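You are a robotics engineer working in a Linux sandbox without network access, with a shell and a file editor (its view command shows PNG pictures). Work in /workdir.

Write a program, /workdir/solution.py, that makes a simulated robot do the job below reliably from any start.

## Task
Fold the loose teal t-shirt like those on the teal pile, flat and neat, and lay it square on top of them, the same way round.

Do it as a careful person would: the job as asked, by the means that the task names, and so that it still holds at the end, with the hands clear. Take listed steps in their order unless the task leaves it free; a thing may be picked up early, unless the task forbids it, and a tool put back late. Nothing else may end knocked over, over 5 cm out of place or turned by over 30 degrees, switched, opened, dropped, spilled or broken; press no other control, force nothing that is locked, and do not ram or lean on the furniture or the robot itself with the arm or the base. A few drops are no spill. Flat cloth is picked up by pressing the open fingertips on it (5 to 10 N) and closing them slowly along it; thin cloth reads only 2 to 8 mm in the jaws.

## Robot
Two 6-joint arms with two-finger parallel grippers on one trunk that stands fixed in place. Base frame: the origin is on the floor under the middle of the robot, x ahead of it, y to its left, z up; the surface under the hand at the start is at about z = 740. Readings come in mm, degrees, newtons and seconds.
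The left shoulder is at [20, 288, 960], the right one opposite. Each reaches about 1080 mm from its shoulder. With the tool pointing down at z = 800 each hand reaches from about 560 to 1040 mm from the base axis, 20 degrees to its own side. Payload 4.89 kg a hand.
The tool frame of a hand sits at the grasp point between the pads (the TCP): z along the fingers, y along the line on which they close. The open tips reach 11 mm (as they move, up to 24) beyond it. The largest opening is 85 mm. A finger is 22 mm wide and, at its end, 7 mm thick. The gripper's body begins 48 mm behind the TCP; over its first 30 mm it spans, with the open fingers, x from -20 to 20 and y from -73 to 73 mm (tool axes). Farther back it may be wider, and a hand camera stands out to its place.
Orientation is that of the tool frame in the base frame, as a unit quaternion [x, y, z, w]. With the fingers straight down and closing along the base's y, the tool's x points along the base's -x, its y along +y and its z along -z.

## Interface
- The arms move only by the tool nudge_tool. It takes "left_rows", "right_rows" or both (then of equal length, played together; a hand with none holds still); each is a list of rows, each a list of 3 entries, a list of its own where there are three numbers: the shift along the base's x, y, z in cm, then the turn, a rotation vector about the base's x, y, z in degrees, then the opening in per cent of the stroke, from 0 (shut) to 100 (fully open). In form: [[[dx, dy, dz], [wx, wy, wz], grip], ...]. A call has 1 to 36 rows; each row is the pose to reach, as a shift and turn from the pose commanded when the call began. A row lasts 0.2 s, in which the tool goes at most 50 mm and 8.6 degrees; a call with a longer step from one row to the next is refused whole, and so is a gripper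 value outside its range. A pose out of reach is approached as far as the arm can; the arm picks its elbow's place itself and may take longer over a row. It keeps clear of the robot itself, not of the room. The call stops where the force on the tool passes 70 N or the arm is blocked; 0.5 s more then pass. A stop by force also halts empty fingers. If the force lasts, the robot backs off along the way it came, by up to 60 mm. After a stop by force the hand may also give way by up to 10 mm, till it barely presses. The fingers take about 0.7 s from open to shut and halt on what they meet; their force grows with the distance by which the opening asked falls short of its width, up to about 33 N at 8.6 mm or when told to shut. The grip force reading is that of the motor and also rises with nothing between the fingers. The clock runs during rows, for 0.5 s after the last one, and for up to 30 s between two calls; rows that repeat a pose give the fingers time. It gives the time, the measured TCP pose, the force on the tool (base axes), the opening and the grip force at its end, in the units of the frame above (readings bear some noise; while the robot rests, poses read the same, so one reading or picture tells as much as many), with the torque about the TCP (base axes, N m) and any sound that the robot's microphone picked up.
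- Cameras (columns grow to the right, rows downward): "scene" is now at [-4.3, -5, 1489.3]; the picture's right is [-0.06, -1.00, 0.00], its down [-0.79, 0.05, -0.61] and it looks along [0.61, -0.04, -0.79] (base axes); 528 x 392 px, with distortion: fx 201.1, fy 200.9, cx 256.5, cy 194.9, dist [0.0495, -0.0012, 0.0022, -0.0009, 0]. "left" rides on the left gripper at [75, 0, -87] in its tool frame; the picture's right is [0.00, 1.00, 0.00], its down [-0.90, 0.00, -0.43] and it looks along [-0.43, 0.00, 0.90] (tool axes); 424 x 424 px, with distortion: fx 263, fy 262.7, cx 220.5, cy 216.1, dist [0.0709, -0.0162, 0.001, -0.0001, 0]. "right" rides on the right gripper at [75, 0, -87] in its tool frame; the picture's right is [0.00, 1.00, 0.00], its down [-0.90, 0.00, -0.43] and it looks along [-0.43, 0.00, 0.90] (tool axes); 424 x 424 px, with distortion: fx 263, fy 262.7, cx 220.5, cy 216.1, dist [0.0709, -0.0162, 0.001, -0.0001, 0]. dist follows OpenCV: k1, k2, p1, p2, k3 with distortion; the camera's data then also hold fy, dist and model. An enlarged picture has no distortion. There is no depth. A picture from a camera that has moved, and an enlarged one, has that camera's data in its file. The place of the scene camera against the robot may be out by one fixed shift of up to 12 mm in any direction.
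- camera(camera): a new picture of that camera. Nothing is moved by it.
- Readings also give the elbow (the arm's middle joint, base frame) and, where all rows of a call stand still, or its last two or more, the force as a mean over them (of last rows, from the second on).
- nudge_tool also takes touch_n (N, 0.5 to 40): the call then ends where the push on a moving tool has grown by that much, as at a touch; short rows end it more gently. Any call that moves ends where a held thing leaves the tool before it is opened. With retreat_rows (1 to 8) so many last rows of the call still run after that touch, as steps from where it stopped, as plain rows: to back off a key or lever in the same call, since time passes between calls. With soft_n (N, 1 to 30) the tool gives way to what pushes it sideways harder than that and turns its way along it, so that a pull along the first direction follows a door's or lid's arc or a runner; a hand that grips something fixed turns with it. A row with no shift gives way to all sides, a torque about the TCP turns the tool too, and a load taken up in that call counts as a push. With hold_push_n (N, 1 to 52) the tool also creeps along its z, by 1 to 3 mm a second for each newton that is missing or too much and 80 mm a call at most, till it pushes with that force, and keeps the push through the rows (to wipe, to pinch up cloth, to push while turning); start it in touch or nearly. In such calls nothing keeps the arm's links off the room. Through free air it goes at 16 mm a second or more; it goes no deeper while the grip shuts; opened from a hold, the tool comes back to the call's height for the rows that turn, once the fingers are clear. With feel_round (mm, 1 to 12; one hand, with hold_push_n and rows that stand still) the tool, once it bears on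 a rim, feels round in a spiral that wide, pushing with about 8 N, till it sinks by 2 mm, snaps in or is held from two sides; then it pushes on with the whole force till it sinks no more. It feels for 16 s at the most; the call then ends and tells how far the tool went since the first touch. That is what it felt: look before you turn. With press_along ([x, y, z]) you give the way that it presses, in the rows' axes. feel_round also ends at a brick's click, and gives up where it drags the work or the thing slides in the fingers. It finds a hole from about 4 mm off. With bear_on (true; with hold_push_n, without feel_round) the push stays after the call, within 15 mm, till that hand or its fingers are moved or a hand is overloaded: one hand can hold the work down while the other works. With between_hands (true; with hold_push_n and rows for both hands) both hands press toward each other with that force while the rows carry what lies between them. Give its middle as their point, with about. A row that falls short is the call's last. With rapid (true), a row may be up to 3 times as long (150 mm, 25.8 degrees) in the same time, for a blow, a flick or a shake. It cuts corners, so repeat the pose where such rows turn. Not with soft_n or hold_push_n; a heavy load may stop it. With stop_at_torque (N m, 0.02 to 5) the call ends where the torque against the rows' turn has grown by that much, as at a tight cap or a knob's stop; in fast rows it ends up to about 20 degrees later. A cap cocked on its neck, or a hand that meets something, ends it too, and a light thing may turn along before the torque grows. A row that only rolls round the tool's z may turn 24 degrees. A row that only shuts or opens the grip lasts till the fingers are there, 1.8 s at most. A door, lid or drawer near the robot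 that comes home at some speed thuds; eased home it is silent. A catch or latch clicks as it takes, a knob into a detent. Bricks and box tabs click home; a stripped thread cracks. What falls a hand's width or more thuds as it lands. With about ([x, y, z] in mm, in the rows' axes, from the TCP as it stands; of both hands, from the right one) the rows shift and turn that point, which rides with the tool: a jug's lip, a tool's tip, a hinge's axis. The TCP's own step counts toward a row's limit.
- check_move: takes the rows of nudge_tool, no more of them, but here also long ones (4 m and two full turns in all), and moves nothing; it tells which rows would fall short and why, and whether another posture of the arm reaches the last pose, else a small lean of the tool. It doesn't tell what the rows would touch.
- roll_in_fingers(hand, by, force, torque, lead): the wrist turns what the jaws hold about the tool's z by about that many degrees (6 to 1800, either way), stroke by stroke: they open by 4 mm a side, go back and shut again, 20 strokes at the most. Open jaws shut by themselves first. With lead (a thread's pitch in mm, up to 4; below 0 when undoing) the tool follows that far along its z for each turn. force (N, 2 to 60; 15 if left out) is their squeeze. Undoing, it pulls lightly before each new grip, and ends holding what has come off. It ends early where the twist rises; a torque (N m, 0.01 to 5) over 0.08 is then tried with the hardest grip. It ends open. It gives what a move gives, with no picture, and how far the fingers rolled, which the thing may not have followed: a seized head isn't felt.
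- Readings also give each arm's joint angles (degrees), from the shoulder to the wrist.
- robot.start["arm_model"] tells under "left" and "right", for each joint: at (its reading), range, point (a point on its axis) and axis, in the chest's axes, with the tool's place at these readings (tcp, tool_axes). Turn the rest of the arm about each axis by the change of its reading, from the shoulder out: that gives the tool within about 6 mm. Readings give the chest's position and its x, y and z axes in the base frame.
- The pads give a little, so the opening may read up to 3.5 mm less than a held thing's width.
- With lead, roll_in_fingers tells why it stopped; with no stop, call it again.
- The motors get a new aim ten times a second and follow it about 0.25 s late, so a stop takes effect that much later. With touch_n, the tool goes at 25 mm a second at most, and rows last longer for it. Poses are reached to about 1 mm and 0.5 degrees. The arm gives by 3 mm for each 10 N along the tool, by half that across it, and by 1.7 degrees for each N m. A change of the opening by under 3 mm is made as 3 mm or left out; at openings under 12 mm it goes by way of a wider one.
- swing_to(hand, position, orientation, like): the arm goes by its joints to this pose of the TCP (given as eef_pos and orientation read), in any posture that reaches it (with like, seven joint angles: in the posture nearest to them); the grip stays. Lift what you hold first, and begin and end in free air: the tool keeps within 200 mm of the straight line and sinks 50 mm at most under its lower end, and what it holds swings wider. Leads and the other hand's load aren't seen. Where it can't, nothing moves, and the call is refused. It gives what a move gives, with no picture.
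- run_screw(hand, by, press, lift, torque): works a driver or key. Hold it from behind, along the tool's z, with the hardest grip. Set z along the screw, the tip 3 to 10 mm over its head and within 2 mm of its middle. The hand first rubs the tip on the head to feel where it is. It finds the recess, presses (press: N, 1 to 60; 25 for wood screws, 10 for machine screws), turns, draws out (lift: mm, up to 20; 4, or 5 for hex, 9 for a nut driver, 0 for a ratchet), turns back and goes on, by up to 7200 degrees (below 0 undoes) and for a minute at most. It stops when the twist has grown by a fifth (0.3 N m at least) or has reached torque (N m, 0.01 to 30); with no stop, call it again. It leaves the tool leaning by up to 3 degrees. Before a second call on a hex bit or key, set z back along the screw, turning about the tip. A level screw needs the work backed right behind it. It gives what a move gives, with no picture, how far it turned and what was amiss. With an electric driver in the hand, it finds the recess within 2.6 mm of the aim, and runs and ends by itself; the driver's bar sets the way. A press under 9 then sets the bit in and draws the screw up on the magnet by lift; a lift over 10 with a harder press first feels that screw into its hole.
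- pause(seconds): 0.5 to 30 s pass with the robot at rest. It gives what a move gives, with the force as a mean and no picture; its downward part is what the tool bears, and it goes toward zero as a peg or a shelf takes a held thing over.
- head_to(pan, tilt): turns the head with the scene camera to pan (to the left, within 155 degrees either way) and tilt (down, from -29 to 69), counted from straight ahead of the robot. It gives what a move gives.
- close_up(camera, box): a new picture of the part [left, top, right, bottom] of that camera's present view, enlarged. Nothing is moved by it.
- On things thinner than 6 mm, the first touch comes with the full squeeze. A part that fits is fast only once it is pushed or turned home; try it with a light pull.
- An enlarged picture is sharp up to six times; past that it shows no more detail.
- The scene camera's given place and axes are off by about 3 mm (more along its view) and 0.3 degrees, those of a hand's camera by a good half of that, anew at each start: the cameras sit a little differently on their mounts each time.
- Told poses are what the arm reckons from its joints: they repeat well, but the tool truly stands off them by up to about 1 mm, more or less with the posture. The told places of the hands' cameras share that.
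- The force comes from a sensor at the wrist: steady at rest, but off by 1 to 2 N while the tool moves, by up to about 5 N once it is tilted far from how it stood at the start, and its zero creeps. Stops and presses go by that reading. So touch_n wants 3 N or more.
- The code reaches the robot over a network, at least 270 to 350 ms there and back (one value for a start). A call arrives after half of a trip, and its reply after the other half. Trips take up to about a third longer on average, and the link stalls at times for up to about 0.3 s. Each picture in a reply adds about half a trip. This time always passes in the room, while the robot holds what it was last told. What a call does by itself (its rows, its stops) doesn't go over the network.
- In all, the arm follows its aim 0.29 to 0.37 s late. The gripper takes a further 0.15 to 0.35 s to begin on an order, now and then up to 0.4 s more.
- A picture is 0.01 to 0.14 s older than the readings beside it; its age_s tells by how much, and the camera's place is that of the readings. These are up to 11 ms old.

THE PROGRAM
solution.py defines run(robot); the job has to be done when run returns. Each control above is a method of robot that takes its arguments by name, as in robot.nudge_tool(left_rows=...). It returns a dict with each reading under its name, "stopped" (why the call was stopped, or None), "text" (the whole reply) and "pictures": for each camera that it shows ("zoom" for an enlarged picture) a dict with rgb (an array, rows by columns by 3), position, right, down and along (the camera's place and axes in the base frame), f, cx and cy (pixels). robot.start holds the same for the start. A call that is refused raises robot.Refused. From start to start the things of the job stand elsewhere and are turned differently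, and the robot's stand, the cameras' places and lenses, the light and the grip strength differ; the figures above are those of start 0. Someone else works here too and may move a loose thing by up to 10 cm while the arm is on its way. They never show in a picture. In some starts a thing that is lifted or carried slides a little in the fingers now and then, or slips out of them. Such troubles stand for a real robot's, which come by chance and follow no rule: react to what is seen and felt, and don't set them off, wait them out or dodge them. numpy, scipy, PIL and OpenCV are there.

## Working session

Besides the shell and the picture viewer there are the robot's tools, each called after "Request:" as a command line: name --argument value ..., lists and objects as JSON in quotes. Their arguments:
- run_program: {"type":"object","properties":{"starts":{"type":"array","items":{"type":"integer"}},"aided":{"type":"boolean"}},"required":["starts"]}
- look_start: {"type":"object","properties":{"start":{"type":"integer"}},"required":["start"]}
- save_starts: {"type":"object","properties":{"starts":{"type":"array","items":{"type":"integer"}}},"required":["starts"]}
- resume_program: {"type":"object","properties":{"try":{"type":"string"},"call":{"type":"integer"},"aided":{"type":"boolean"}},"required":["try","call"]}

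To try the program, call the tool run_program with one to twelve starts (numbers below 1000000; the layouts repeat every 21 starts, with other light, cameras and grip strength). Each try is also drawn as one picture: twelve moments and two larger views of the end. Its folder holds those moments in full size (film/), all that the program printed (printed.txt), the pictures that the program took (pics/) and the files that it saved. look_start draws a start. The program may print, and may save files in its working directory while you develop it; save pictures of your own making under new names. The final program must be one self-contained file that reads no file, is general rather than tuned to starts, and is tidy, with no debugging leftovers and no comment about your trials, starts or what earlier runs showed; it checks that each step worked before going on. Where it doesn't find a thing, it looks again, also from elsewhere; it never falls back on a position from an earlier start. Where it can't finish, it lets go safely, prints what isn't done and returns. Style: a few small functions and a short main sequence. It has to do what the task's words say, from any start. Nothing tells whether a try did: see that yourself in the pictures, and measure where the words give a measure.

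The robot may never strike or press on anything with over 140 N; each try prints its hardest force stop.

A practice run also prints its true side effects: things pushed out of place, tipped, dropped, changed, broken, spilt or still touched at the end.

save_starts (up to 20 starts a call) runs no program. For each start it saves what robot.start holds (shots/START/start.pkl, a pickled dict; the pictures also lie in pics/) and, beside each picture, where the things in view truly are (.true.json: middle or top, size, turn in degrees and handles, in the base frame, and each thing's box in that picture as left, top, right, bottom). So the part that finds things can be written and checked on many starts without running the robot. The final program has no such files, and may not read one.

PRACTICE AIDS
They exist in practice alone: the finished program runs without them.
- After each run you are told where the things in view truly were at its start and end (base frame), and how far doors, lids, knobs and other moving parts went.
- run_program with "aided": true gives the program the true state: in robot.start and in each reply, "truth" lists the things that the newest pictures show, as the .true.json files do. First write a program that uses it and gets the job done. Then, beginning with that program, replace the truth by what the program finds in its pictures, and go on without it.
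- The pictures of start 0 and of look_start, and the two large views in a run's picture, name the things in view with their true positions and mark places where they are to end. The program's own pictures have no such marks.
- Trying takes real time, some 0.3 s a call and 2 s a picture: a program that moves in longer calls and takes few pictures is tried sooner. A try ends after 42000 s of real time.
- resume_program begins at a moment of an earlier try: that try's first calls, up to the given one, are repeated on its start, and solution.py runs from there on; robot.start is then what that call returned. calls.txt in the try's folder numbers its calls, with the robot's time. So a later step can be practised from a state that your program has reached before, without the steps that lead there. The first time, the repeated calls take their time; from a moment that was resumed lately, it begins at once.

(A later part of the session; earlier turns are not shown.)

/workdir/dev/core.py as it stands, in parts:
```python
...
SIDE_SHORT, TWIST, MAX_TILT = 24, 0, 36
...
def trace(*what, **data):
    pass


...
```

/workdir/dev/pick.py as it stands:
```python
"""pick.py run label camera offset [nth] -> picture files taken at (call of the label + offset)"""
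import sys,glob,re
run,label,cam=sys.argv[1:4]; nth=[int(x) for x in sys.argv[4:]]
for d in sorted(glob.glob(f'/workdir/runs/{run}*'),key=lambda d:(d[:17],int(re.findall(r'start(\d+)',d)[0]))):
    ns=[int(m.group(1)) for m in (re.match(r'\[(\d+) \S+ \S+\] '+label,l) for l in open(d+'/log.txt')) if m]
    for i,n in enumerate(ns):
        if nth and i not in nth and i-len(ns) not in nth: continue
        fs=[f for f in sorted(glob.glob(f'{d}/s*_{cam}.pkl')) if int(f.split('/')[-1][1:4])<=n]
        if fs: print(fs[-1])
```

```bash
cd /workdir/dev; sed -n 520,900p core.py
```

```text
    depth = ndimage.distance_transform_edt(~plan.bare) * plan.cloth * CELL
    beyond = ndimage.distance_transform_edt(depth < min(32, depth.max() * 0.9)) * CELL
    places = plan.edge()
    score = (beyond - 500 * plan.inside(pile.world(FOLDED), 55))[plan.rim()] - 0.4 * places[:, 0]
    if expected is not None:
        score -= 0.25 * np.maximum(np.linalg.norm(places - expected, axis=1) - 100, 0)
    best = (score > score.max() - 6) & (np.linalg.norm(places - places[score.argmax()], axis=1) < 40)
    return places[best].mean(0)


def find_lowest(sights, top):
    """Where to take the lowest corner of the cloth that hangs from a point, or None."""
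    offsets, heights = np.arange(-150, 151, 5), np.arange(PILE_Z + 20, top[2] - 250, 5)
    points = np.array([grid(top[0] + offsets, top[1] + offsets, z) for z in heights])
    votes = np.array([sight.at("cloth", points.reshape(len(heights), -1, 3)) for sight in sights])
    solid = ((votes > 0.3).sum(0) >= 2) & (votes > -0.3).all(0)
    cloth = points[largest(solid.reshape(points.shape[:3]))]
    if not len(cloth):
        return None
    bottom = cloth[cloth[:, 2] < cloth[:, 2].min() + 6]
    lowest = bottom[np.linalg.norm(bottom - bottom.mean(0), axis=1).argmin()]
    around = cloth[np.linalg.norm(cloth - lowest, axis=1) < 25].mean(0)
    return np.array([*(lowest[:2] + around[:2]) / 2, bottom[:, 2].mean() + 20], float)


def upright_view(sight, poses):
    """The cloth on the upright plane through both hands: 5 mm a cell, downward and from the left hand to the right."""
    left, right = poses["left"][:3], poses["right"][:3]
    line = np.linspace(left, right, int(np.linalg.norm(right - left) / 5))
    drop = np.arange(0, min(left[2], right[2]) - TABLE_Z, 5)
    return sight.at("cloth", line - drop[:, None, None] * [0, 0, 1])


# ---------------------------------------------------------------- basic acts

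def parked(*hands):
    return {hand: pose((440, 400 * SIDE[hand]), 1150, opening=STROKE) for hand in hands}


def lifted(rig, hands, z):
    """The leg that takes hands straight up to a height, unless they are above it."""
    return {hand: rig.shifted(hand, (0, 0, max(0, z - rig.poses[hand][2]))) for hand in hands}


def viewpoint(hand, target, z=1200):
    """A pose from which the hand's camera looks down at a place on the table."""
    base = shoulder(hand)[:2]
    out = np.asarray(target) - [50, 0] - base
    xy = base + unit(bearing(out)) * np.clip(np.linalg.norm(out), 360, 690 + 0.5 * (1200 - z))
    lean = np.degrees(np.arctan((target - xy + [75, 0]) / (z + 87 - TABLE_Z))) - [12, 0]
    return pose(xy, z, lean, 0, STROKE)


def look(rig, targets, z=1200, first=()):
    """Pictures from the given hands, each brought over its target."""
    rig.move(*first, {hand: viewpoint(hand, target, z) for hand, target in targets.items()})
    return [rig.picture(hand) for hand in targets]


def shirt_plan(rig, sights, height, margin=12):
    """The loose shirt as the pictures show it beside the pile, taken to lie at a height over the table."""
    plan = Plan(sights, rig.table, TABLE_Z + height).leave_out(rig.pile.world(FOLDED), margin)
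    if area(plan.cloth) < 25 or plan.rim().sum() < 20:
        raise Trouble("the loose shirt is not in sight")
    return plan


def pinch_poses(table, hand, xy, yaw, opening, surface=TABLE_Z + 3, slack=30, tilt=0, flips=(0, 180), toe=(0, 0)):
    """Poses with both fingertips on a place, closing across the yaw and leaning along it; the nearest to the wish first.

    The toe is a small lean toward the cloth, which keeps the outer finger on the table beside a thick edge.
    """
    tilts, turns, flips = (v.ravel() for v in np.meshgrid(range(-48, 49, 6), range(-slack, slack + 1, 10), flips))
    heading = bearing(xy - shoulder(hand)[:2])
    yaws = heading + wrap(yaw + turns + flips - heading)
    ways, closing, reach = unit(yaws).T, unit(yaws + 90).T, tip_reach(opening)
    leans = ways * tilts[:, None] + closing * (closing @ toe)[:, None]
    cosines, sines = unit(tilts)
    poses = np.c_[xy - reach * np.sin(np.radians(leans)), surface + reach * cosines + 11 * abs(sines),
                  leans, yaws, np.full(len(yaws), opening)]
    poses = poses[np.argsort(abs(tilts - tilt) + 0.6 * abs(turns) + 0.05 * abs(yaws))]
    return poses[allowed(hand, poses, table) & allowed(hand, poses + [0, 0, 70, 0, 0, 0, 0], table)]


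def plan_pinch(rig, places, **wishes):
    """A pinching pose for each hand's place, with the arms clear of each other; a wish may be given by hand."""
    choices = {hand: rig.poses[hand][None] for hand in SIDE}
    for hand, place in places.items():
        own = {name: wish[hand] if isinstance(wish, dict) else wish for name, wish in wishes.items()}
        choices[hand] = pinch_poses(rig.table, hand, place, **own)
    first, second = sorted(SIDE, key=lambda hand: len(choices[hand]))
    for chosen in choices[first][:40]:
        clear = choices[second][arm_gap(second, choices[second], chosen) > 25]
        if len(clear):
            return {hand: chosen if hand == first else clear[0] for hand in places}
    raise Trouble("the shirt cannot be reached where it is to be pinched")


def raised(poses, by, opening=None):
    return {hand: np.r_[p[:2], p[2] + by, p[3:6], p[6] if opening is None else opening] for hand, p in poses.items()}


def pinch(rig, poses, above=60, press=7, least=1.0):
    """Press the open fingertips on the cloth and close them; tell whether all the hands caught enough."""
    rig.move(raised(poses, above), raised(poses, 14), raised(poses, 1))
    if rig.shut(list(poses), press, least):
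        return True
    rig.holding -= set(poses)
    rig.move(raised(poses, 4), rest=3)
    rig.move(raised(poses, 60))
    return False


def let_go(rig, hands, opening=28):
    """Open the hands; gives the leg that takes them back and up."""
    rig.holding -= set(hands)
    rig.move({hand: rig.shifted(hand, opening=opening) for hand in hands})
    return {hand: rig.shifted(hand, rotation(rig.poses[hand]).apply([0, 0, -50]) + [0, 0, 25]) for hand in hands}


# ---------------------------------------------------------------- opening the shirt out

def free_middle(rig):
    """The y nearest to the robot's middle about which the shirt's length finds room beside the pile."""
    return max(rig.pile.world(FOLDED)[:, 1].max() + 14 + LENGTH / 2, min(0, rig.table.left - LENGTH / 2))


def front_line(table):
    """The x up to which the shirt is laid toward the robot."""
    return max(table.near + 22, 340)


def survey(rig):
    """Look the table over and note where the pile is; gives the loose shirt's plan, or None if it lies on the pile."""
    table = rig.table
    for shift in (0, -110, 110):
        x = (table.near + table.far) / 2 + shift
        sights = look(rig, {"left": (x, table.left - 380), "right": (x, table.right + 340 + shift / 2)}, 1230)
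        rig.pile = find_pile(Plan(sights, table, PILE_Z), rig.pile) or rig.pile
        if rig.pile:
            plan = Plan(sights, table, TABLE_Z + 15, agree=True).leave_out(rig.pile.world(FOLDED), 20)
            trace("survey", area(plan.cloth), plan=plan)
            if area(plan.cloth) > 150:
                return plan
            if rig.carried:
                return None
    raise Trouble("the loose shirt is not in sight" if rig.pile else "the pile is not in sight")


def take_tip(rig, plan):
    """Pinch the part of the loose shirt that sticks out most, with the left hand if it gets there."""
    tip, inset = find_tip(plan, rig.pile), 7
    for attempt in range(6):
        hand = "left" if len(pinch_poses(rig.table, "left", tip, 0, 50, slack=90)) > 10 else "right"
        rig.move({**parked(OTHER[hand]), hand: viewpoint(hand, tip + [30, 0], 1000)})
        plan = shirt_plan(rig, [rig.picture(hand)], 8, 20)
        expected, tip = tip, find_tip(plan, rig.pile, tip)
        place, inward = corner_near(plan, tip, inset)
        poses = pinch_poses(rig.table, hand, place, inward, 50, slack=90)
        trace("tip", expected, tip, plan=plan, marks=[expected, tip])
        if np.linalg.norm(tip - expected) < 110 + 60 * attempt and len(poses):
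            if pinch(rig, plan_pinch(rig, {hand: place}, yaw=inward, opening=50, slack=90), above=130):
                return
            inset += 6
    raise Trouble("the loose shirt could not be picked up")


def hanging_pose(rig, hand):
    """As high as the hand gets over a part of the table that both hands reach."""
    xy = np.array([np.clip(rig.table.near + 200, 600, 680), min(0, rig.table.left - 150)])
    out = xy - shoulder(hand)[:2]
    z = 1060 + np.sqrt(790 ** 2 - (np.sqrt(out @ out - 131 ** 2) - 242) ** 2)
    heading = bearing(out) + 10 * SIDE[hand]
    return pose(xy, z, 90 * unit(heading), heading)


def take_lowest(rig, holder):
    """Let the shirt hang from one hand and take its lowest corner with the other, once that has come to rest."""
    hand, top = OTHER[holder], hanging_pose(rig, holder)
    side = SIDE[hand]
    heading = bearing(top[:2] - shoulder(hand)[:2]) - 12 * side

    def facing(point, away, around=0):
        turned = heading - side * around / 2
        return pose(point[:2] - away * unit(heading - side * around), point[2], 75 * unit(turned), turned, STROKE)

    def watching(point):
        views = np.array([facing(point, away, around) for away, around in ((230, 42), (220, 28), (200, 14), (180, 0))])
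        return views[allowed(hand, views, rig.table).argmax()]

    guess, first, misses = top[:3] + [*20 * unit(top[5]), -720], [lifted(rig, [holder], 1000)], 0
    for attempt in range(7):
        top[5] = hanging_pose(rig, holder)[5] + 35 * SIDE[holder] * ((misses + attempt // 3) % 4)
        rig.move(*first, {holder: top, hand: watching(guess)}, rest=8)
        sights, first = [rig.picture("scene"), rig.picture(hand)], []
        rough = find_lowest(sights, top)
        if rough is None:
            guess[2] = top[2] - (570, 430, 720)[attempt % 3]
            continue
        guess[2] = rough[2]
        rig.move({hand: facing(rough, 130)})
        corner = find_lowest(sights + [rig.picture(hand)], top)
        trace("lowest", rough, corner, truth=True)
        if corner is None or np.linalg.norm(corner - rough) > 50 + 15 * attempt:
            continue
        rig.move({hand: facing(corner, 80)}, {hand: facing(corner, -2 - 12 * (misses % 2))}, speed=160)
        if rig.shut([hand]):
            trace("took", shoot=[hand], rig=rig, truth=True)
            return
        rig.move({hand: facing(corner, 0)}, {hand: facing(corner, 150)})
        misses += 1
    raise Trouble("the lowest corner of the shirt could not be taken")


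def spread_poses(x, middle, span, z, tilt=30):
    return {hand: pose((x, middle + side * span / 2), z, tilt * unit(-50 * side), -50 * side) for hand, side in SIDE.items()}


def hem_hand_of(rig):
    """The hand at the hem and how deep the free sleeve hangs, if the hands hold a hem corner and the opposite cuff."""
    cloth = largest(upright_view(rig.picture("scene"), rig.poses) > 0)
    depths = 5 * (cloth * np.arange(len(cloth))[:, None]).max(0)
    beside, middle = {"left": depths[14:30].mean(), "right": depths[-30:-14].mean()}, np.array_split(depths, 3)[1]
    trace("diagonal", depths[::8], cloth.sum() / 4, beside, middle.mean(), truth=True)
    hem_hand = "left" if depths.argmax() < len(depths) / 2 else "right"
    if middle.mean() < 240 or middle.max() < 290 or beside[hem_hand] > min(120, beside[OTHER[hem_hand]] - 15):
        return None
    return hem_hand, depths.max()


def hands_apart(rig):
    return np.linalg.norm((rig.poses["left"] - rig.poses["right"])[:3])


def stretch_out(rig):
    """Bring both hands level over the far part of the table and draw the cloth between them taut."""
    span = hands_apart(rig) + 10
    rig.move(spread_poses(front_line(rig.table) + 490, min(free_middle(rig) / 2, rig.table.left - span / 2), span, 1330))
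    rig.feel({hand: rig.shifted(hand, (0, 45 * side, 0)) for hand, side in SIDE.items()}, 3.5)


def hand_over(rig, holder):
    """Leave the shirt hanging from the other hand."""
    span, top = hands_apart(rig), hanging_pose(rig, OTHER[holder])
    level = spread_poses(top[0], top[1], 0.8 * span, 1370, 60)
    under = level[holder].copy()
    under[:3] = top[:3] + np.array([0, 0.42 * SIDE[holder], -0.72]) * span
    rig.move(level, {OTHER[holder]: top, holder: under})
    let_go(rig, [holder], STROKE)
    rig.move(rig.poses, rest=10)


def take_off_pile(rig):
    """Lift a badly laid shirt off the pile, by a shoulder if that can be had, and pass it to the left hand."""
    rig.move(parked("left"))
    for place in ([125, -105], [125, 105], [70, 0], [-60, 0]):
        poses = pinch_poses(rig.table, "right", rig.pile.world(place), rig.pile.angle, 40, PILE_Z + 8, slack=90)
        if len(poses) and pinch(rig, {"right": poses[0]}, above=90):
            take_lowest(rig, "right")
            hand_over(rig, "right")
            return
    raise Trouble("the shirt could not be taken off the pile")


def pick_up(rig):
    """Find the pile and the shirt, and take the shirt in one hand."""
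    plan = survey(rig)
    rig.note(rig.robot.head_to(pan=float(bearing([700, free_middle(rig) / 2])), tilt=38))
    if plan:
        take_tip(rig, plan)
    else:
        take_off_pile(rig)


def hold_diagonally(rig, holder):
    """Pass the shirt from hand to hand till they hold a hem corner and the opposite cuff; gives what hem_hand_of does."""
    for attempt in range(4):
        if attempt:
            hand_over(rig, holder)
            holder = OTHER[holder]
        take_lowest(rig, holder)
        trace("span", hands_apart(rig))
        if hands_apart(rig) > 630:
            stretch_out(rig)
            held = hem_hand_of(rig)
            if held:
                return held
    raise Trouble("the shirt did not open out")


def take_shoulder(rig, hem_hand, depth):
    """Lay the hanging sleeve on the table and move the hand at the cuff over to its shoulder."""
    hand, side = OTHER[hem_hand], SIDE[hem_hand]
    x, y = rig.poses[hem_hand][:2]
    laid = spread_poses(front_line(rig.table) + 10, (y + rig.poses[hand][1]) / 2, hands_apart(rig) - 30, 845, 0)
    rig.move(raised(rig.poses, min(depth, 410) - 495), laid)
    cuff = np.array([x - 30, y - 200 * side])
    first = [let_go(rig, [hand], STROKE)]
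    for attempt in range(3):
        plan = shirt_plan(rig, look(rig, {hand: cuff - [90, 170 * side]}, 1100, first), 4, 15)
        edge = plan.edge()
        edge = edge[edge[:, 0] > cuff[0] - 230]
        if len(edge) < 100:
            break
        cuff, first = edge[(edge @ unit(33 * side)).argmax()], []
        frame = Frame(Frame(cuff, 133 * side).world(-CUFF * [1, -side]), 133 * side)
        frame = plan.fit(OUTLINE, frame, edge=edge)
        place = frame.world((SHOULDER_HOLD + [4 * attempt, 0]) * [1, -side])
        trace("cuff", cuff - [x, y], frame, plan=plan, marks=[cuff, place], outline=frame.world(OUTLINE), truth=True)
        if pinch(rig, plan_pinch(rig, {hand: place}, yaw=frame.angle, opening=40, slack=50)):
            return
    raise Trouble("the shoulder could not be taken")


def side_poses(rig, hem_hand, span, x, height, lean=0):
    """Poses that hold the shirt's side level and across the robot, over the free part of the table."""
    middle = free_middle(rig) + 19 * SIDE[hem_hand]
    return {hand: pose((x, middle + side * span / 2), TABLE_Z + height, (lean, 0), 90 * np.sign(rig.poses[hand][5] or 1))
            for hand, side in SIDE.items()}


def hang_by_side(rig, poses):
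    """Lift the shirt by a shoulder and the hem and let it come to rest."""
    rig.move({hand: rig.shifted(hand, (0, -8 * side, 1020 - rig.poses[hand][2])) for hand, side in SIDE.items()}, poses, rest=3)
    trace("hanging", hands_apart(rig), shoot=["scene"], rig=rig, truth=True)


def lay_away(rig, hem_hand):
    """Spread the shirt, held by a shoulder and the hem corner, away from the robot; gives its frame."""
    side, held = SIDE[hem_hand], CORNER_HOLD - SHOULDER_HOLD
    hands_at = partial(side_poses, rig, hem_hand, np.linalg.norm(held) + 14)
    start = max(front_line(rig.table), 400)
    hang_by_side(rig, hands_at(start, HANG + 12))
    rig.move(hands_at(start, HANG - 80), hands_at(min(start + 440, rig.table.far - 60), 45), speed=200)
    frame = Frame(rig.poses[OTHER[hem_hand]][:2], side * (90 + bearing(held)))
    return frame.moved(-SHOULDER_HOLD * [1, -side])


def take_hem(rig, hem_hand, frame):
    """Move the hand from the hem corner to the line on which that side is to be folded; tell whether it holds there."""
    far = -SIDE[hem_hand]
    crease = np.interp(OUTLINE[:, 0], *np.c_[SHOULDER_HOLD, CORNER_HOLD]) + 6
    outline = np.c_[OUTLINE[:, 0], far * np.minimum(OUTLINE[:, 1], crease)]
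    first = [let_go(rig, [hem_hand])]
    for attempt in range(3):
        plan = shirt_plan(rig, look(rig, {hem_hand: frame.world([LENGTH - 200, -50 * far])}, first=first), 5)
        frame, first = plan.fit(outline, frame), []
        misfit = plan.misfit(frame.world(outline), 20)
        trace("spread", frame, misfit, plan=plan, outline=frame.world(outline), truth=True)
        if misfit > 400:
            break
        across = far * HEM_HOLD[1]
        place = frame.world([ends_of_line(plan, frame, across)[1] - 14 - 4 * attempt, across])
        trace("hem", frame.local(place), [sides_at(plan, frame, a).round() for a in (400, 500, 600, 660)])
        if pinch(rig, plan_pinch(rig, {hem_hand: place}, yaw=frame.angle, opening=40)):
            return True
    return False


def lay_out(rig, hem_hand):
    """Lay the shirt, held at both ends of a fold line, toward the robot with that side folded on top; gives its frame."""
    side, front = SIDE[hem_hand], front_line(rig.table)
    span = np.linalg.norm(grip_point(rig.poses["left"]) - grip_point(rig.poses["right"]))
    hands_at = partial(side_poses, rig, hem_hand, span + 12)
    hang_by_side(rig, hands_at(min(front + HANG - 12, 1020, rig.table.far - 50), HANG))
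    rig.move(raised(rig.poses, -25), hands_at(front + 20, 45, 25), hands_at(front, 34, 25), speed=200)
    frame = Frame(np.array([front + FOLD - 25, free_middle(rig) - side * LENGTH / 2]), side * (90 - bearing(HEM_HOLD - SHOULDER_HOLD)))
    trace("laid", frame, span, rig=rig, truth=True)
    return frame


# ---------------------------------------------------------------- folding

def look_at_shirt(rig, frame):
    """Let the shirt go and look at both its ends."""
    ends = sorted((frame.world([along, 0]) + [25, 0] for along in (140, LENGTH - 140)), key=lambda p: -p[1])
    return shirt_plan(rig, look(rig, dict(zip(SIDE, ends)), first=[let_go(rig, SIDE)]), 5)


def pinch_places(rig, places, least=1.0, **wishes):
    """Pinch a place with each hand, pressing harder if they catch too little; tell whether both hold cloth."""
```

```bash
cd /workdir/dev; sed -n 900,1280p core.py
```

```text
    """Pinch a place with each hand, pressing harder if they catch too little; tell whether both hold cloth."""
    poses = plan_pinch(rig, places, **wishes)
    return pinch(rig, poses, least=least) or pinch(rig, poses, press=10)


def ends_of_line(plan, frame, across):
    """Where the cloth begins and ends along a line of a frame."""
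    along, aside = frame.local(plan.places(plan.cloth)).T
    along = along[abs(aside - across) < 6]
    if not len(along):
        raise Trouble("the shirt does not lie as expected")
    return np.array([along.min(), along.max()])


def sides_at(plan, frame, along):
    """Where the cloth begins and ends across a frame."""
    return ends_of_line(plan, Frame(frame.origin, frame.angle + 90), -along)


def by_side(places):
    """Two places, each given to the hand on its side."""
    return dict(zip(SIDE, sorted(places, key=lambda place: -place[1])))


def lay_again(rig, plan, frame):
    """Lift the shirt by both ends of its far fold line and lay it out on its other face; gives its frame."""
    far = np.sign(frame.axes[1, 0])
    top, bottom = far * SHOULDER_HOLD[1], far * HEM_HOLD[1]
    points = (ends_of_line(plan, frame, top)[0] + 15, top), (ends_of_line(plan, frame, bottom)[1] - 14, bottom)
    if pinch_places(rig, by_side(frame.world(points)), yaw=frame.angle, opening=40):
        return lay_out(rig, "left" if far < 0 else "right")
    return frame


def turn_over(rig, line, arch, short, drop, height, drag=0):
    """Carry the pinched cloth over a fold line, whose frame points to the hands; on a slip, lay it back and tell so.

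    The hands rise by a share (arch) of their distance from the line, stop short of their mirror image and drop to a
    height over the table. With a drag, the whole shirt is first pulled that far toward the hands.
    """
    starts, pulled, peaks, ends = dict(rig.poses), {}, {}, {}
    pull = pose(drag * unit(line.angle), 0)
    grips = {hand: line.local(grip_point(start)[:2]) for hand, start in starts.items()}
    landings = {hand: line.world([short + drag - out, across]) for hand, (out, across) in grips.items()}
    for hand in sorted(SIDE, key=lambda h: -np.linalg.norm(landings[h] - shoulder(h)[:2])):
        start, out = starts[hand] + pull, grips[hand][0]
        wanted = pose(landings[hand], TABLE_Z + height, 30 * unit(line.angle), start[5])
        ends[hand] = rig.fitted(hand, wanted, ends.get(OTHER[hand]), GRIP_DEPTH)
        pulled[hand] = start - 0.2 * pull
        peaks[hand] = start + (ends[hand] - start) * out / (2 * out - short) + pose((0, 0), arch * out)
    try:
        rig.move(raised(starts, 12), raised(pulled, 20 + drag / 2), peaks, raised(ends, drop), ends, speed=170)
    except Slip:
        rig.holding.clear()
        halfway = {hand: (starts[hand] + rig.poses[hand]) / 2 for hand in SIDE}
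        rig.move(raised(halfway, np.linalg.norm((halfway["left"] - starts["left"])[:2]) / 2), raised(starts, 6), speed=170)
        return False
    trace("flap", shoot=["scene"], rig=rig, truth=True)
    return True


def half_width(along):
    """How far the side folds lie from the middle line: less at the shoulders, which spread when the shirt is carried."""
    return FOLD + 0.022 * (along - CROSS_FOLD)


def fit_sides(plan, frame, both):
    """The frame of a shirt that has its near side, or both sides, folded in, and the area (cm2) amiss."""
    far, fold = np.sign(frame.axes[1, 0]), half_width(OUTLINE[:, 0])
    outline = np.c_[OUTLINE[:, 0], far * np.clip(OUTLINE[:, 1], -fold, fold if both else None)]
    edge = plan.edge()
    frame = plan.fit(outline, frame, edge=edge if both else edge[far * frame.local(edge)[:, 1] > -90])
    misfit = plan.misfit(frame.world(outline), 20)
    trace("both sides" if both else "one side", frame, misfit, plan=plan, outline=frame.world(outline), truth=True)
    return frame, misfit


def fold_far_side(rig, plan, frame):
    """Fold the far side in, making up for most of what the near fold is off."""
    far = np.sign(frame.axes[1, 0])
    edge = frame.local(plan.edge()) * [1, far]
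    cuff, corner = edge[(edge @ unit(92)).argmax()], edge[(edge @ unit(45)).argmax()]
    places = by_side(frame.world(np.array([cuff + [0, -24], corner + [-14, -16]]) * [1, far]))
    alongs = np.linspace(100, LENGTH - 60, 8)
    lacking = half_width(alongs) + [(far * sides_at(plan, frame, along)).min() for along in alongs]
    slope, across = np.polyfit(alongs, half_width(alongs) + np.clip(0.8 * lacking, -12, 12) + 2, 1)
    trace("near edge", lacking.round(), across, np.degrees(slope))
    line = Frame(frame.world([0, far * across]), frame.angle + far * (90 + np.degrees(slope)))
    if pinch_places(rig, places, yaw=frame.angle, opening=40, slack=90):
        turn_over(rig, line, arch=0.55, short=SIDE_SHORT, drop=15, height=25)


def fold_in_half(rig, plan, frame):
    """Carry the strip's right end over to the left; gives the fold's frame, pointing to the open end, or None."""
    # The bend takes up some of the upper half, so that half is made the longer for it.
    collar_right = frame.axes[0, 1] > 0
    line = Frame(frame.world([CROSS_FOLD + (22 if collar_right else -22), 0]), frame.angle + 180 * collar_right)
    trace("strip", np.array([sides_at(plan, frame, a) for a in range(80, 700, 100)]).T.round().tolist())
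    end = np.mean([ends_of_line(plan, line, across)[1] for across in (-105, 105)]) - 22
    corners = line.world([[end, across] for across in sides_at(plan, line, end - 30) + [30, -30]])
    places = min((dict(zip(SIDE, order)) for order in (corners, corners[::-1])),
                 key=lambda places: max(np.linalg.norm(p - way * line.axes[0] - shoulder(hand)[:2])
                                        for hand, p in places.items() for way in (0, 2 * end - 100)))
    drag = max(0, line.origin[1] + end - min(rig.table.left + 50, 550))
    trace("half", line, end, drag)
    if (pinch_places(rig, places, 2.5, yaw=line.angle + 90, opening=54, surface=TABLE_Z + 4, slack=90, toe=-6 * line.axes[0])
            and turn_over(rig, line, arch=0.8, short=75, drop=30, height=32, drag=drag)):
        return Frame(line.world([drag, 0]), line.angle + 180)
    return None


def fold_up(rig, frame):
    """Look at the laid-out shirt and make the fold that is due, till it is a packet.

    Gives the last fold's frame and the bearing in which the print will face when the packet hangs by that fold.
    """
    for _ in range(7):
        plan = look_at_shirt(rig, frame)
        strip, amiss = fit_sides(plan, frame, both=True)
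        if amiss < 35:
            frame, fold = strip, fold_in_half(rig, plan, strip)
            if fold:
                return fold, wrap(frame.angle)
            continue
        frame, amiss = fit_sides(plan, frame, both=False)
        face_up = area((plan.spots("orange", 0.42) | plan.spots("cream")) & plan.cloth) > 4
        if amiss > 250:
            break
        if face_up or amiss > 50:
            frame = lay_again(rig, plan, frame)
        else:
            fold_far_side(rig, plan, frame)
    raise Trouble("the shirt would not lie flat")


# ---------------------------------------------------------------- stacking

def look_at_pile(rig, first):
    """Look for the pile near where it should be and note its place; tell whether it was seen."""
    for shift in ([-20, 0], [-80, 50], [40, 50]):
        rig.move(*first, {**parked("left"), "right": viewpoint("right", rig.pile.origin + shift)})
        seen, first = find_pile(Plan([rig.picture("right")], rig.table, PILE_Z), rig.pile), []
        if seen:
            rig.pile = seen
            return True
    return False


def push_path(table, pile, axis, shift):
    """The right hand's poses for sliding the pile along one of its axes with the open fingers, or None."""
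    way = pile.angle + 90 * axis + 180 * (shift < 0)
    face, travel = pile.origin - unit(way) * PILE_SIZE[axis] / 2, abs(shift)
    for gap, tilt, yaw in product((34, 18), range(8, -41, -4), sorted((wrap(way), wrap(way + 180)), key=abs)):
        size = 11 * abs(unit(tilt)).sum()
        stops = (-gap, 120), (-gap, 50), (-gap, 5), (travel, 5), (travel - 30, 5), (travel - 30, 120)
        path = np.array([pose(face + unit(way) * (along - size), TABLE_Z + size + height, tilt * unit(way), yaw, STROKE)
                         for along, height in stops])
        if allowed("right", path, table).all():
            return [{"right": p} for p in path]
    return None


def slide_pile(rig, goal, axes):
    """Slide the pile to a goal, along one of its axes at a time, looking at it after each push."""
    for axis in axes + axes:
        pile = Frame(rig.pile.origin, goal.angle)
        shift = pile.local(goal.origin)[axis]
        path = abs(shift) > 20 and push_path(rig.table, pile, axis, shift)
        if path:
            trace("push", axis, shift)
            rig.move({**path[0], **parked("left")}, path[1])
            rig.feel(path[2], 12)
            beside = rig.poses["right"][2] < path[2]["right"][2] + 12
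            if beside:
                rig.move(path[3], speed=110)
                rig.pile = pile.moved(shift * np.eye(2)[axis])
            look_at_pile(rig, path[4:] if beside else path[:1])
    if distance(rig.pile, goal) > 35:
        raise Trouble("the pile could not be slid into place")


def fold_holds(rig, frame, z, span=HOLD_SPAN, tilts=None, twists=None):
    """Poses that hold the fold with its middle at a frame's origin and the print facing along the frame."""
    poses = {}
    for hand, side in SIDE.items():
        xy = frame.world([0, side * span / 2])
        heading = bearing(xy - shoulder(hand)[:2]) + 12 * side
        yaw = np.clip(frame.angle + (twists[hand] if twists else -90 * side), heading - 160, heading + 160)
        lean = -side * (tilts[hand] if tilts else 0) * frame.axes[1]
        poses[hand] = rig.fitted(hand, pose(xy, z, lean, yaw), poses.get(OTHER[hand]), GRIP_DEPTH)
    return poses


def laying_frames(pile, offset=(0, 0), swing=0):
    """Where the fold is held as the collar touches the pile, and where it is let go."""
    top = Frame(pile.world([188, swing - offset[1] / 2 - 7]), pile.angle + TWIST)
    return top, pile.moved([HOLD_DEPTH - 163 - offset[0] / 2, 0])


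def can_lay(rig, pile):
    try:
        for frame, z in zip(laying_frames(pile), (CARRY_Z, RELEASE_Z)):
            fold_holds(rig, frame, z)
    except Trouble:
        return False
    return True


def working_place(rig, fold):
    """The nearest place at which both hands reach the whole pile and from which it can be slid back."""
    shifts = product((0, *range(30, 271, 15)), (0, *range(30, 421, 15)))
    for nearer, left in sorted(shifts, key=lambda shift: sum(shift) + 70 * np.count_nonzero(shift)):
        corner, goal = rig.pile.moved([0, left]), rig.pile.moved([-nearer, left])
        outline = goal.world(FOLDED)
        pushes = [(rig.pile, 1, left), (corner, 0, -nearer), (goal, 0, nearer), (corner, 1, -left)]
        if (outline[:, 0].min() > rig.table.near - 30 and (not left or fold.local(outline)[:, 0].max() < -45)
                and can_lay(rig, Frame(goal.origin + [15, -20], goal.angle))
                and all(push_path(rig.table, *push) for push in pushes if push[2])):
            return goal
    raise Trouble("the pile is out of both hands' reach")


def bring_pile_near(rig, fold):
    """Let the packet go, note where the pile belongs and, if need be, slide it into both hands' reach."""
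    if not look_at_pile(rig, [let_go(rig, SIDE)]):
        raise Trouble("the pile is not in sight")
    rig.home = rig.home or rig.pile
    slide_pile(rig, working_place(rig, fold), (1, 0))


def return_pile(rig):
    if rig.home:
        slide_pile(rig, rig.home, (0, 1))


def look_at_packet(rig, fold):
    """Look at the folded shirt and make sure that it is neat; gives what is seen and the fold's frame."""
    plan = shirt_plan(rig, look(rig, {"left": fold.world([100, 0])}, 1150, [parked("right")]), 10)
    outline, edge = box(0, 320, 2 * FOLD + 16), plan.edge()
    fold = plan.fit(outline, fold, (60, 40, 25))
    fold = plan.fit(outline, fold, (25, 15, 10, 8), edge[fold.local(edge)[:, 0] < 220])
    trace("packet", fold, plan.misfit(fold.world(outline), 45), plan=plan, outline=fold.world(outline), truth=True)
    if plan.misfit(fold.world(outline), 45) > 40:
        raise Trouble("the shirt did not fold neatly")
    trace("extent", np.array([ends_of_line(plan, fold, a) for a in (-72, 0, 72)]).T.round().tolist(),
          np.array([sides_at(plan, fold, a) for a in (30, 130, 230)]).T.round().tolist())
    return plan, fold


def inward_tilts(poses, frame):
    """How far each tool that holds the fold leans toward its middle."""
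    return {hand: -side * poses[hand][3:5] @ frame.axes[1] for hand, side in SIDE.items()}


def take_packet(rig, fold, facing):
    """Pinch the packet's fold, leaning the tools as they will lean over the pile; gives how far its print is off."""
    needed = inward_tilts(fold_holds(rig, laying_frames(rig.pile)[0], CARRY_Z), rig.pile)
    tilts = {hand: np.clip(tilt, 0, MAX_TILT) for hand, tilt in needed.items()}
    yaws = {hand: facing - 90 * side for hand, side in SIDE.items()}
    for _ in range(2):
        plan, fold = look_at_packet(rig, fold)
        middle = np.mean([sides_at(plan, fold, along) for along in (40, 80)])
        places = [fold.world([ends_of_line(plan, fold, across)[0] + HOLD_DEPTH, across])
                  for across in (middle - HOLD_SPAN / 2, middle + HOLD_SPAN / 2)]
        places.sort(key=lambda place: -place @ unit(facing + 90))
        if pinch_places(rig, dict(zip(SIDE, places)), 3.0, yaw=yaws, tilt=tilts, opening=2 * HOLD_DEPTH + 24,
                        surface=TABLE_Z + 7, slack=20, flips=(0,), toe=6 * fold.axes[0]):
            due = fold.moved([188, middle])
            seen = print_near(Plan(plan.sights, rig.table, TABLE_Z + 30), due, 45) or due
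            trace("print", due.local(seen.origin), wrap(seen.angle - due.angle))
            return due.local(seen.origin)
    raise Trouble("the folded shirt could not be pinched")


def pile_has_moved(rig):
    """Look past the hanging shirt at the pile's print and note it if someone has moved the pile."""
    seen = print_near(Plan([rig.picture("right")], rig.table, PILE_Z), rig.pile, 130)
    trace("over", seen and (rig.pile.local(seen.origin), wrap(seen.angle - rig.pile.angle)), shoot=["scene"], rig=rig, truth=True)
    if not seen or distance(seen, rig.pile) < 25:
        return False
    rig.home = Frame(rig.home.origin + seen.origin - rig.pile.origin, seen.angle)
    rig.pile = seen
    return True


def lay_on_pile(rig, facing, offset):
    """Lift the shirt by its pinched fold, bring it over the pile's collar end and lay it down toward the robot."""
    points = np.array([grip_point(rig.poses[hand])[:2] for hand in SIDE])
    start, span = Frame(points.mean(0), facing), np.linalg.norm(points[0] - points[1]) + 3
    tilts, twists = inward_tilts(rig.poses, start), {hand: rig.poses[hand][5] - facing for hand in SIDE}

    def between(first, last, share, z):
        frame = Frame(*(a + (b - a) * share for a, b in zip(first, last)))
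        return fold_holds(rig, frame, z, span, tilts, twists)

    # Where the left tool has to lean further than it did as it pinched, the hanging shirt swings to the right.
    further = inward_tilts(between(*laying_frames(rig.pile), 0, CARRY_Z), rig.pile)["left"] - tilts["left"]
    swing = 0.6 * np.clip(further, 0, 26)
    trace("swing", further, tilts)
    top, end = laying_frames(rig.pile, offset, swing)
    rig.carried = True
    rig.move(raised(rig.poses, 30), *[between(start, top, share, CARRY_Z) for share in np.linspace(0, 1, 6)], speed=190, rest=3)
    if pile_has_moved(rig):
        top, end = laying_frames(rig.pile, offset, swing)
        rig.move(between(top, end, 0, CARRY_Z), speed=120, rest=3)
    descent = (0, CARRY_Z - 35), (0.5, (CARRY_Z + RELEASE_Z) / 2 - 12), (1, RELEASE_Z)
    rig.move(*[between(top, end, share, z) for share, z in descent], speed=160)
    trace("down", truth=True)


def check_stack(rig):
    """Let the shirt go and make sure that it lies square on the pile, print up, with nothing sticking out."""
    pile = rig.pile
    sights = look(rig, {"right": pile.origin - [20, 0]}, first=[let_go(rig, SIDE), parked("left")])
    plan = Plan(sights, rig.table, PILE_Z + 12)
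    shirt, cloth = print_near(plan, pile, 32), pile.local(plan.places(largest(plan.cloth)))
    trace("stacked", [(pile.local(p.origin), wrap(p.angle - pile.angle)) for p in find_prints(plan)], cloth.min(0), cloth.max(0),
          plan=plan, outline=pile.world(FOLDED), truth=True, shoot=["scene"], rig=rig)
    if not shirt or abs(wrap(shirt.angle - pile.angle)) > 12:
        raise Trouble("the shirt does not lie square on the pile")
    if (abs(cloth) > PILE_SIZE / 2 + 20).any() or (np.ptp(cloth, axis=0) > PILE_SIZE + 25).any():
        raise Trouble("the shirt sticks out over the pile")


# ---------------------------------------------------------------- the job

def put_down(rig):
    """Lower what the hands hold onto the free part of the table, let it go and draw the hands back."""
    held, rig.holding = rig.holding, set()
    if held:
        x, y = front_line(rig.table) + 250, min(free_middle(rig), rig.table.left - 170)
        over = {hand: pose((x, y + 130 * SIDE[hand] * (len(held) - 1)), 1200) for hand in held}
        with suppress(Trouble, rig.robot.Refused):
            rig.move(lifted(rig, SIDE, 1000), {**parked(*SIDE), **over}, raised(over, -380))
    rig.move(let_go(rig, SIDE, STROKE))
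    rig.move(lifted(rig, SIDE, 950), parked(*SIDE))


def open_out(rig):
    """Pick the shirt up and lay it out, going on from one hand whenever the other loses it; gives its frame."""
    pick_up(rig)
    for _ in range(4):
        if len(rig.holding) == 1:
            with suppress(Slip):
                hem_hand, depth = hold_diagonally(rig, *rig.holding)
                take_shoulder(rig, hem_hand, depth)
                if take_hem(rig, hem_hand, lay_away(rig, hem_hand)):
                    return lay_out(rig, hem_hand)
    raise Trouble("the shirt could not be spread out")


def fold_and_stack(rig):
    fold, facing = fold_up(rig, open_out(rig))
    bring_pile_near(rig, fold)
    lay_on_pile(rig, facing, take_packet(rig, fold, facing))
    check_stack(rig)


def succeeds(step, rig):
    try:
        step(rig)
    except (Trouble, rig.robot.Refused) as trouble:
        trace("TROUBLE", trouble)
        print("Trouble:", trouble)
        return False
    return True


def run(robot):
    rig = Rig(robot)
    for _ in range(ATTEMPTS):
        stacked = succeeds(fold_and_stack, rig)
        if not stacked:
            succeeds(put_down, rig)
        returned = succeeds(return_pile, rig)
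        if stacked or rig.readings["clock"] > PATIENCE:
            break
    if not stacked:
        print("Not done: the shirt does not lie neatly folded on the pile.")
    if not returned:
        print("Not done: the pile is not back in its place.")
```

```bash
cd /workdir/dev; cat > variants.py <<'E'
import core
# layout: (SIDE_SHORT, TWIST, MAX_TILT)
V={17:(24,0,36),14:(14,0,36),1:(24,-4,36),5:(14,-4,36),8:(24,0,36),11:(14,0,48),16:(24,-4,48),15:(14,-4,48),
   12:(24,0,48),3:(14,0,36),20:(24,-4,36),0:(14,-4,48)}
ORIG={n:getattr(core,n) for n in ("check_stack",)}
def use(n):
    core.SIDE_SHORT,core.TWIST,core.MAX_TILT=V.get(n%21,(24,0,36))
    def check(rig):
        try: ORIG["check_stack"](rig)
        except core.Trouble as t: core.trace("CHECK",t)
    core.check_stack=check
E
cp core.py core_v13.py; cat m.sh; timeout 500 python mock.py 0 3 12 17 2>&1 | tail -20; cat meas.py
```

```text
(python mock.py 0 1 2 3 4 5 6 7 8 9 > /tmp/m1.txt 2>&1 &  python mock.py 10 11 12 13 14 15 16 17 18 19 > /tmp/m2.txt 2>&1; wait); cat /tmp/m1.txt /tmp/m2.txt
0 0 162 (34, 'turn_over') r:turn_over(body) l:turn_over(toy y176 x383 z886) l:look_at_pile(toy y210 x383 z890) l:bring_pile_near(toy y176 x383 z886)
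3 0 161 (27, 'turn_over') l:look_at_shirt(body) l:hang_by_side(body)
12 0 163 (33, 'turn_over') l:lay_away(toy y113 x422 z994) r:turn_over(body)
17 0 push 1 225 push 1 -225 196 (23, 'take_tip') l:lay_away(toy y122 x431 z958) r:look_at_shirt(body) l:turn_over(body)
"""meas.py run [nth]: stacked shirt in the pile's frame (picture + numbers)"""
import sys,re,glob,pickle,subprocess,numpy as np,cv2,core,geo,devrun
from core import *
run=sys.argv[1]; nth=sys.argv[2:] or ['0']; ims=[]
for f in subprocess.run(['python','pick.py',run,'stacked','right',*nth],capture_output=True,text=True).stdout.split():
    p,poses,tab,truth=pickle.load(open(f,'rb')); d=f.rsplit('/',1)[0]; n=int(f.split('/')[-1][1:4])
    tp=[t for t in truth or [] if 'folded' in t['name'] and t['centre'][2]>760]
    if tp: pile=Frame(np.array(tp[0]['centre'][:2]),tp[0]['yaw']+90)
    else:
        l=[l for l in open(d+'/log.txt') if re.match(r'\[\d+ .*\] pile',l) and int(l[1:].split()[0])<=n][-1]
        m=re.findall(r'Frame\(\[(.*?)\],(.*?)\)',l)[-1]; pile=Frame(np.array(m[0].split(),float),float(m[1]))
    s=Sight(p,poses); plan=Plan([s],tab,783); E=pile.local(plan.places(plan.cloth&plan.inside(pile.world(FOLDED),120)))
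    sides=[(round(E[abs(E[:,0]-a)<5,1].min()),round(E[abs(E[:,0]-a)<5,1].max())) for a in (-150,-50,50,110)]
    pr=find_prints(Plan([s],tab,797))
    print(d[-8:],'along',E[:,0].min().round(),E[:,0].max().round(),'across',E[:,1].min().round(),E[:,1].max().round(),'size',np.ptp(E,axis=0).round(),sides,[(pile.local(q.origin).round().tolist(),round(wrap(q.angle-pile.angle),1)) for q in pr])
    A,B=np.meshgrid(np.arange(230,-230,-1.),np.arange(195,-195,-1.),indexing='ij'); P=np.dstack([pile.world(np.dstack([A,B])),0*A+785])
    im=np.uint8(255*(cv2.remap(p['rgb'],*project(p,P),cv2.INTER_CUBIC)/255)**.7); px=lambda a,b:(int(195-b),int(230-a))
    cv2.rectangle(im,px(175,142),px(-184,-142),(255,255,0),1)
    for t in truth or []:
        if 'loose' in t['name']:
            L=lambda q:np.c_[pile.local(np.array(q)[:,:2]),np.array(q)[:,2]].round().astype(int).tolist()
            print('    corners',L(t['corners']),'own',L(t['own_corners']+[t['neck']]),'top',t['top_z'])
            for c in L(t['own_corners']+[t['neck']]): cv2.circle(im,px(*c[:2]),3,(255,0,255),-1)
            for c in L(t['corners']): cv2.circle(im,px(*c[:2]),3,(0,255,0),-1)
    cv2.putText(im,d[-8:],(3,455),0,.5,(255,0,0)); ims.append(im)
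c=4 if len(ims)>10 else 5
ims+=[ims[0]*0]*(-len(ims)%c); geo.save('/tmp/a.png',np.vstack([np.hstack(ims[i:i+c]) for i in range(0,len(ims),c)]))
```

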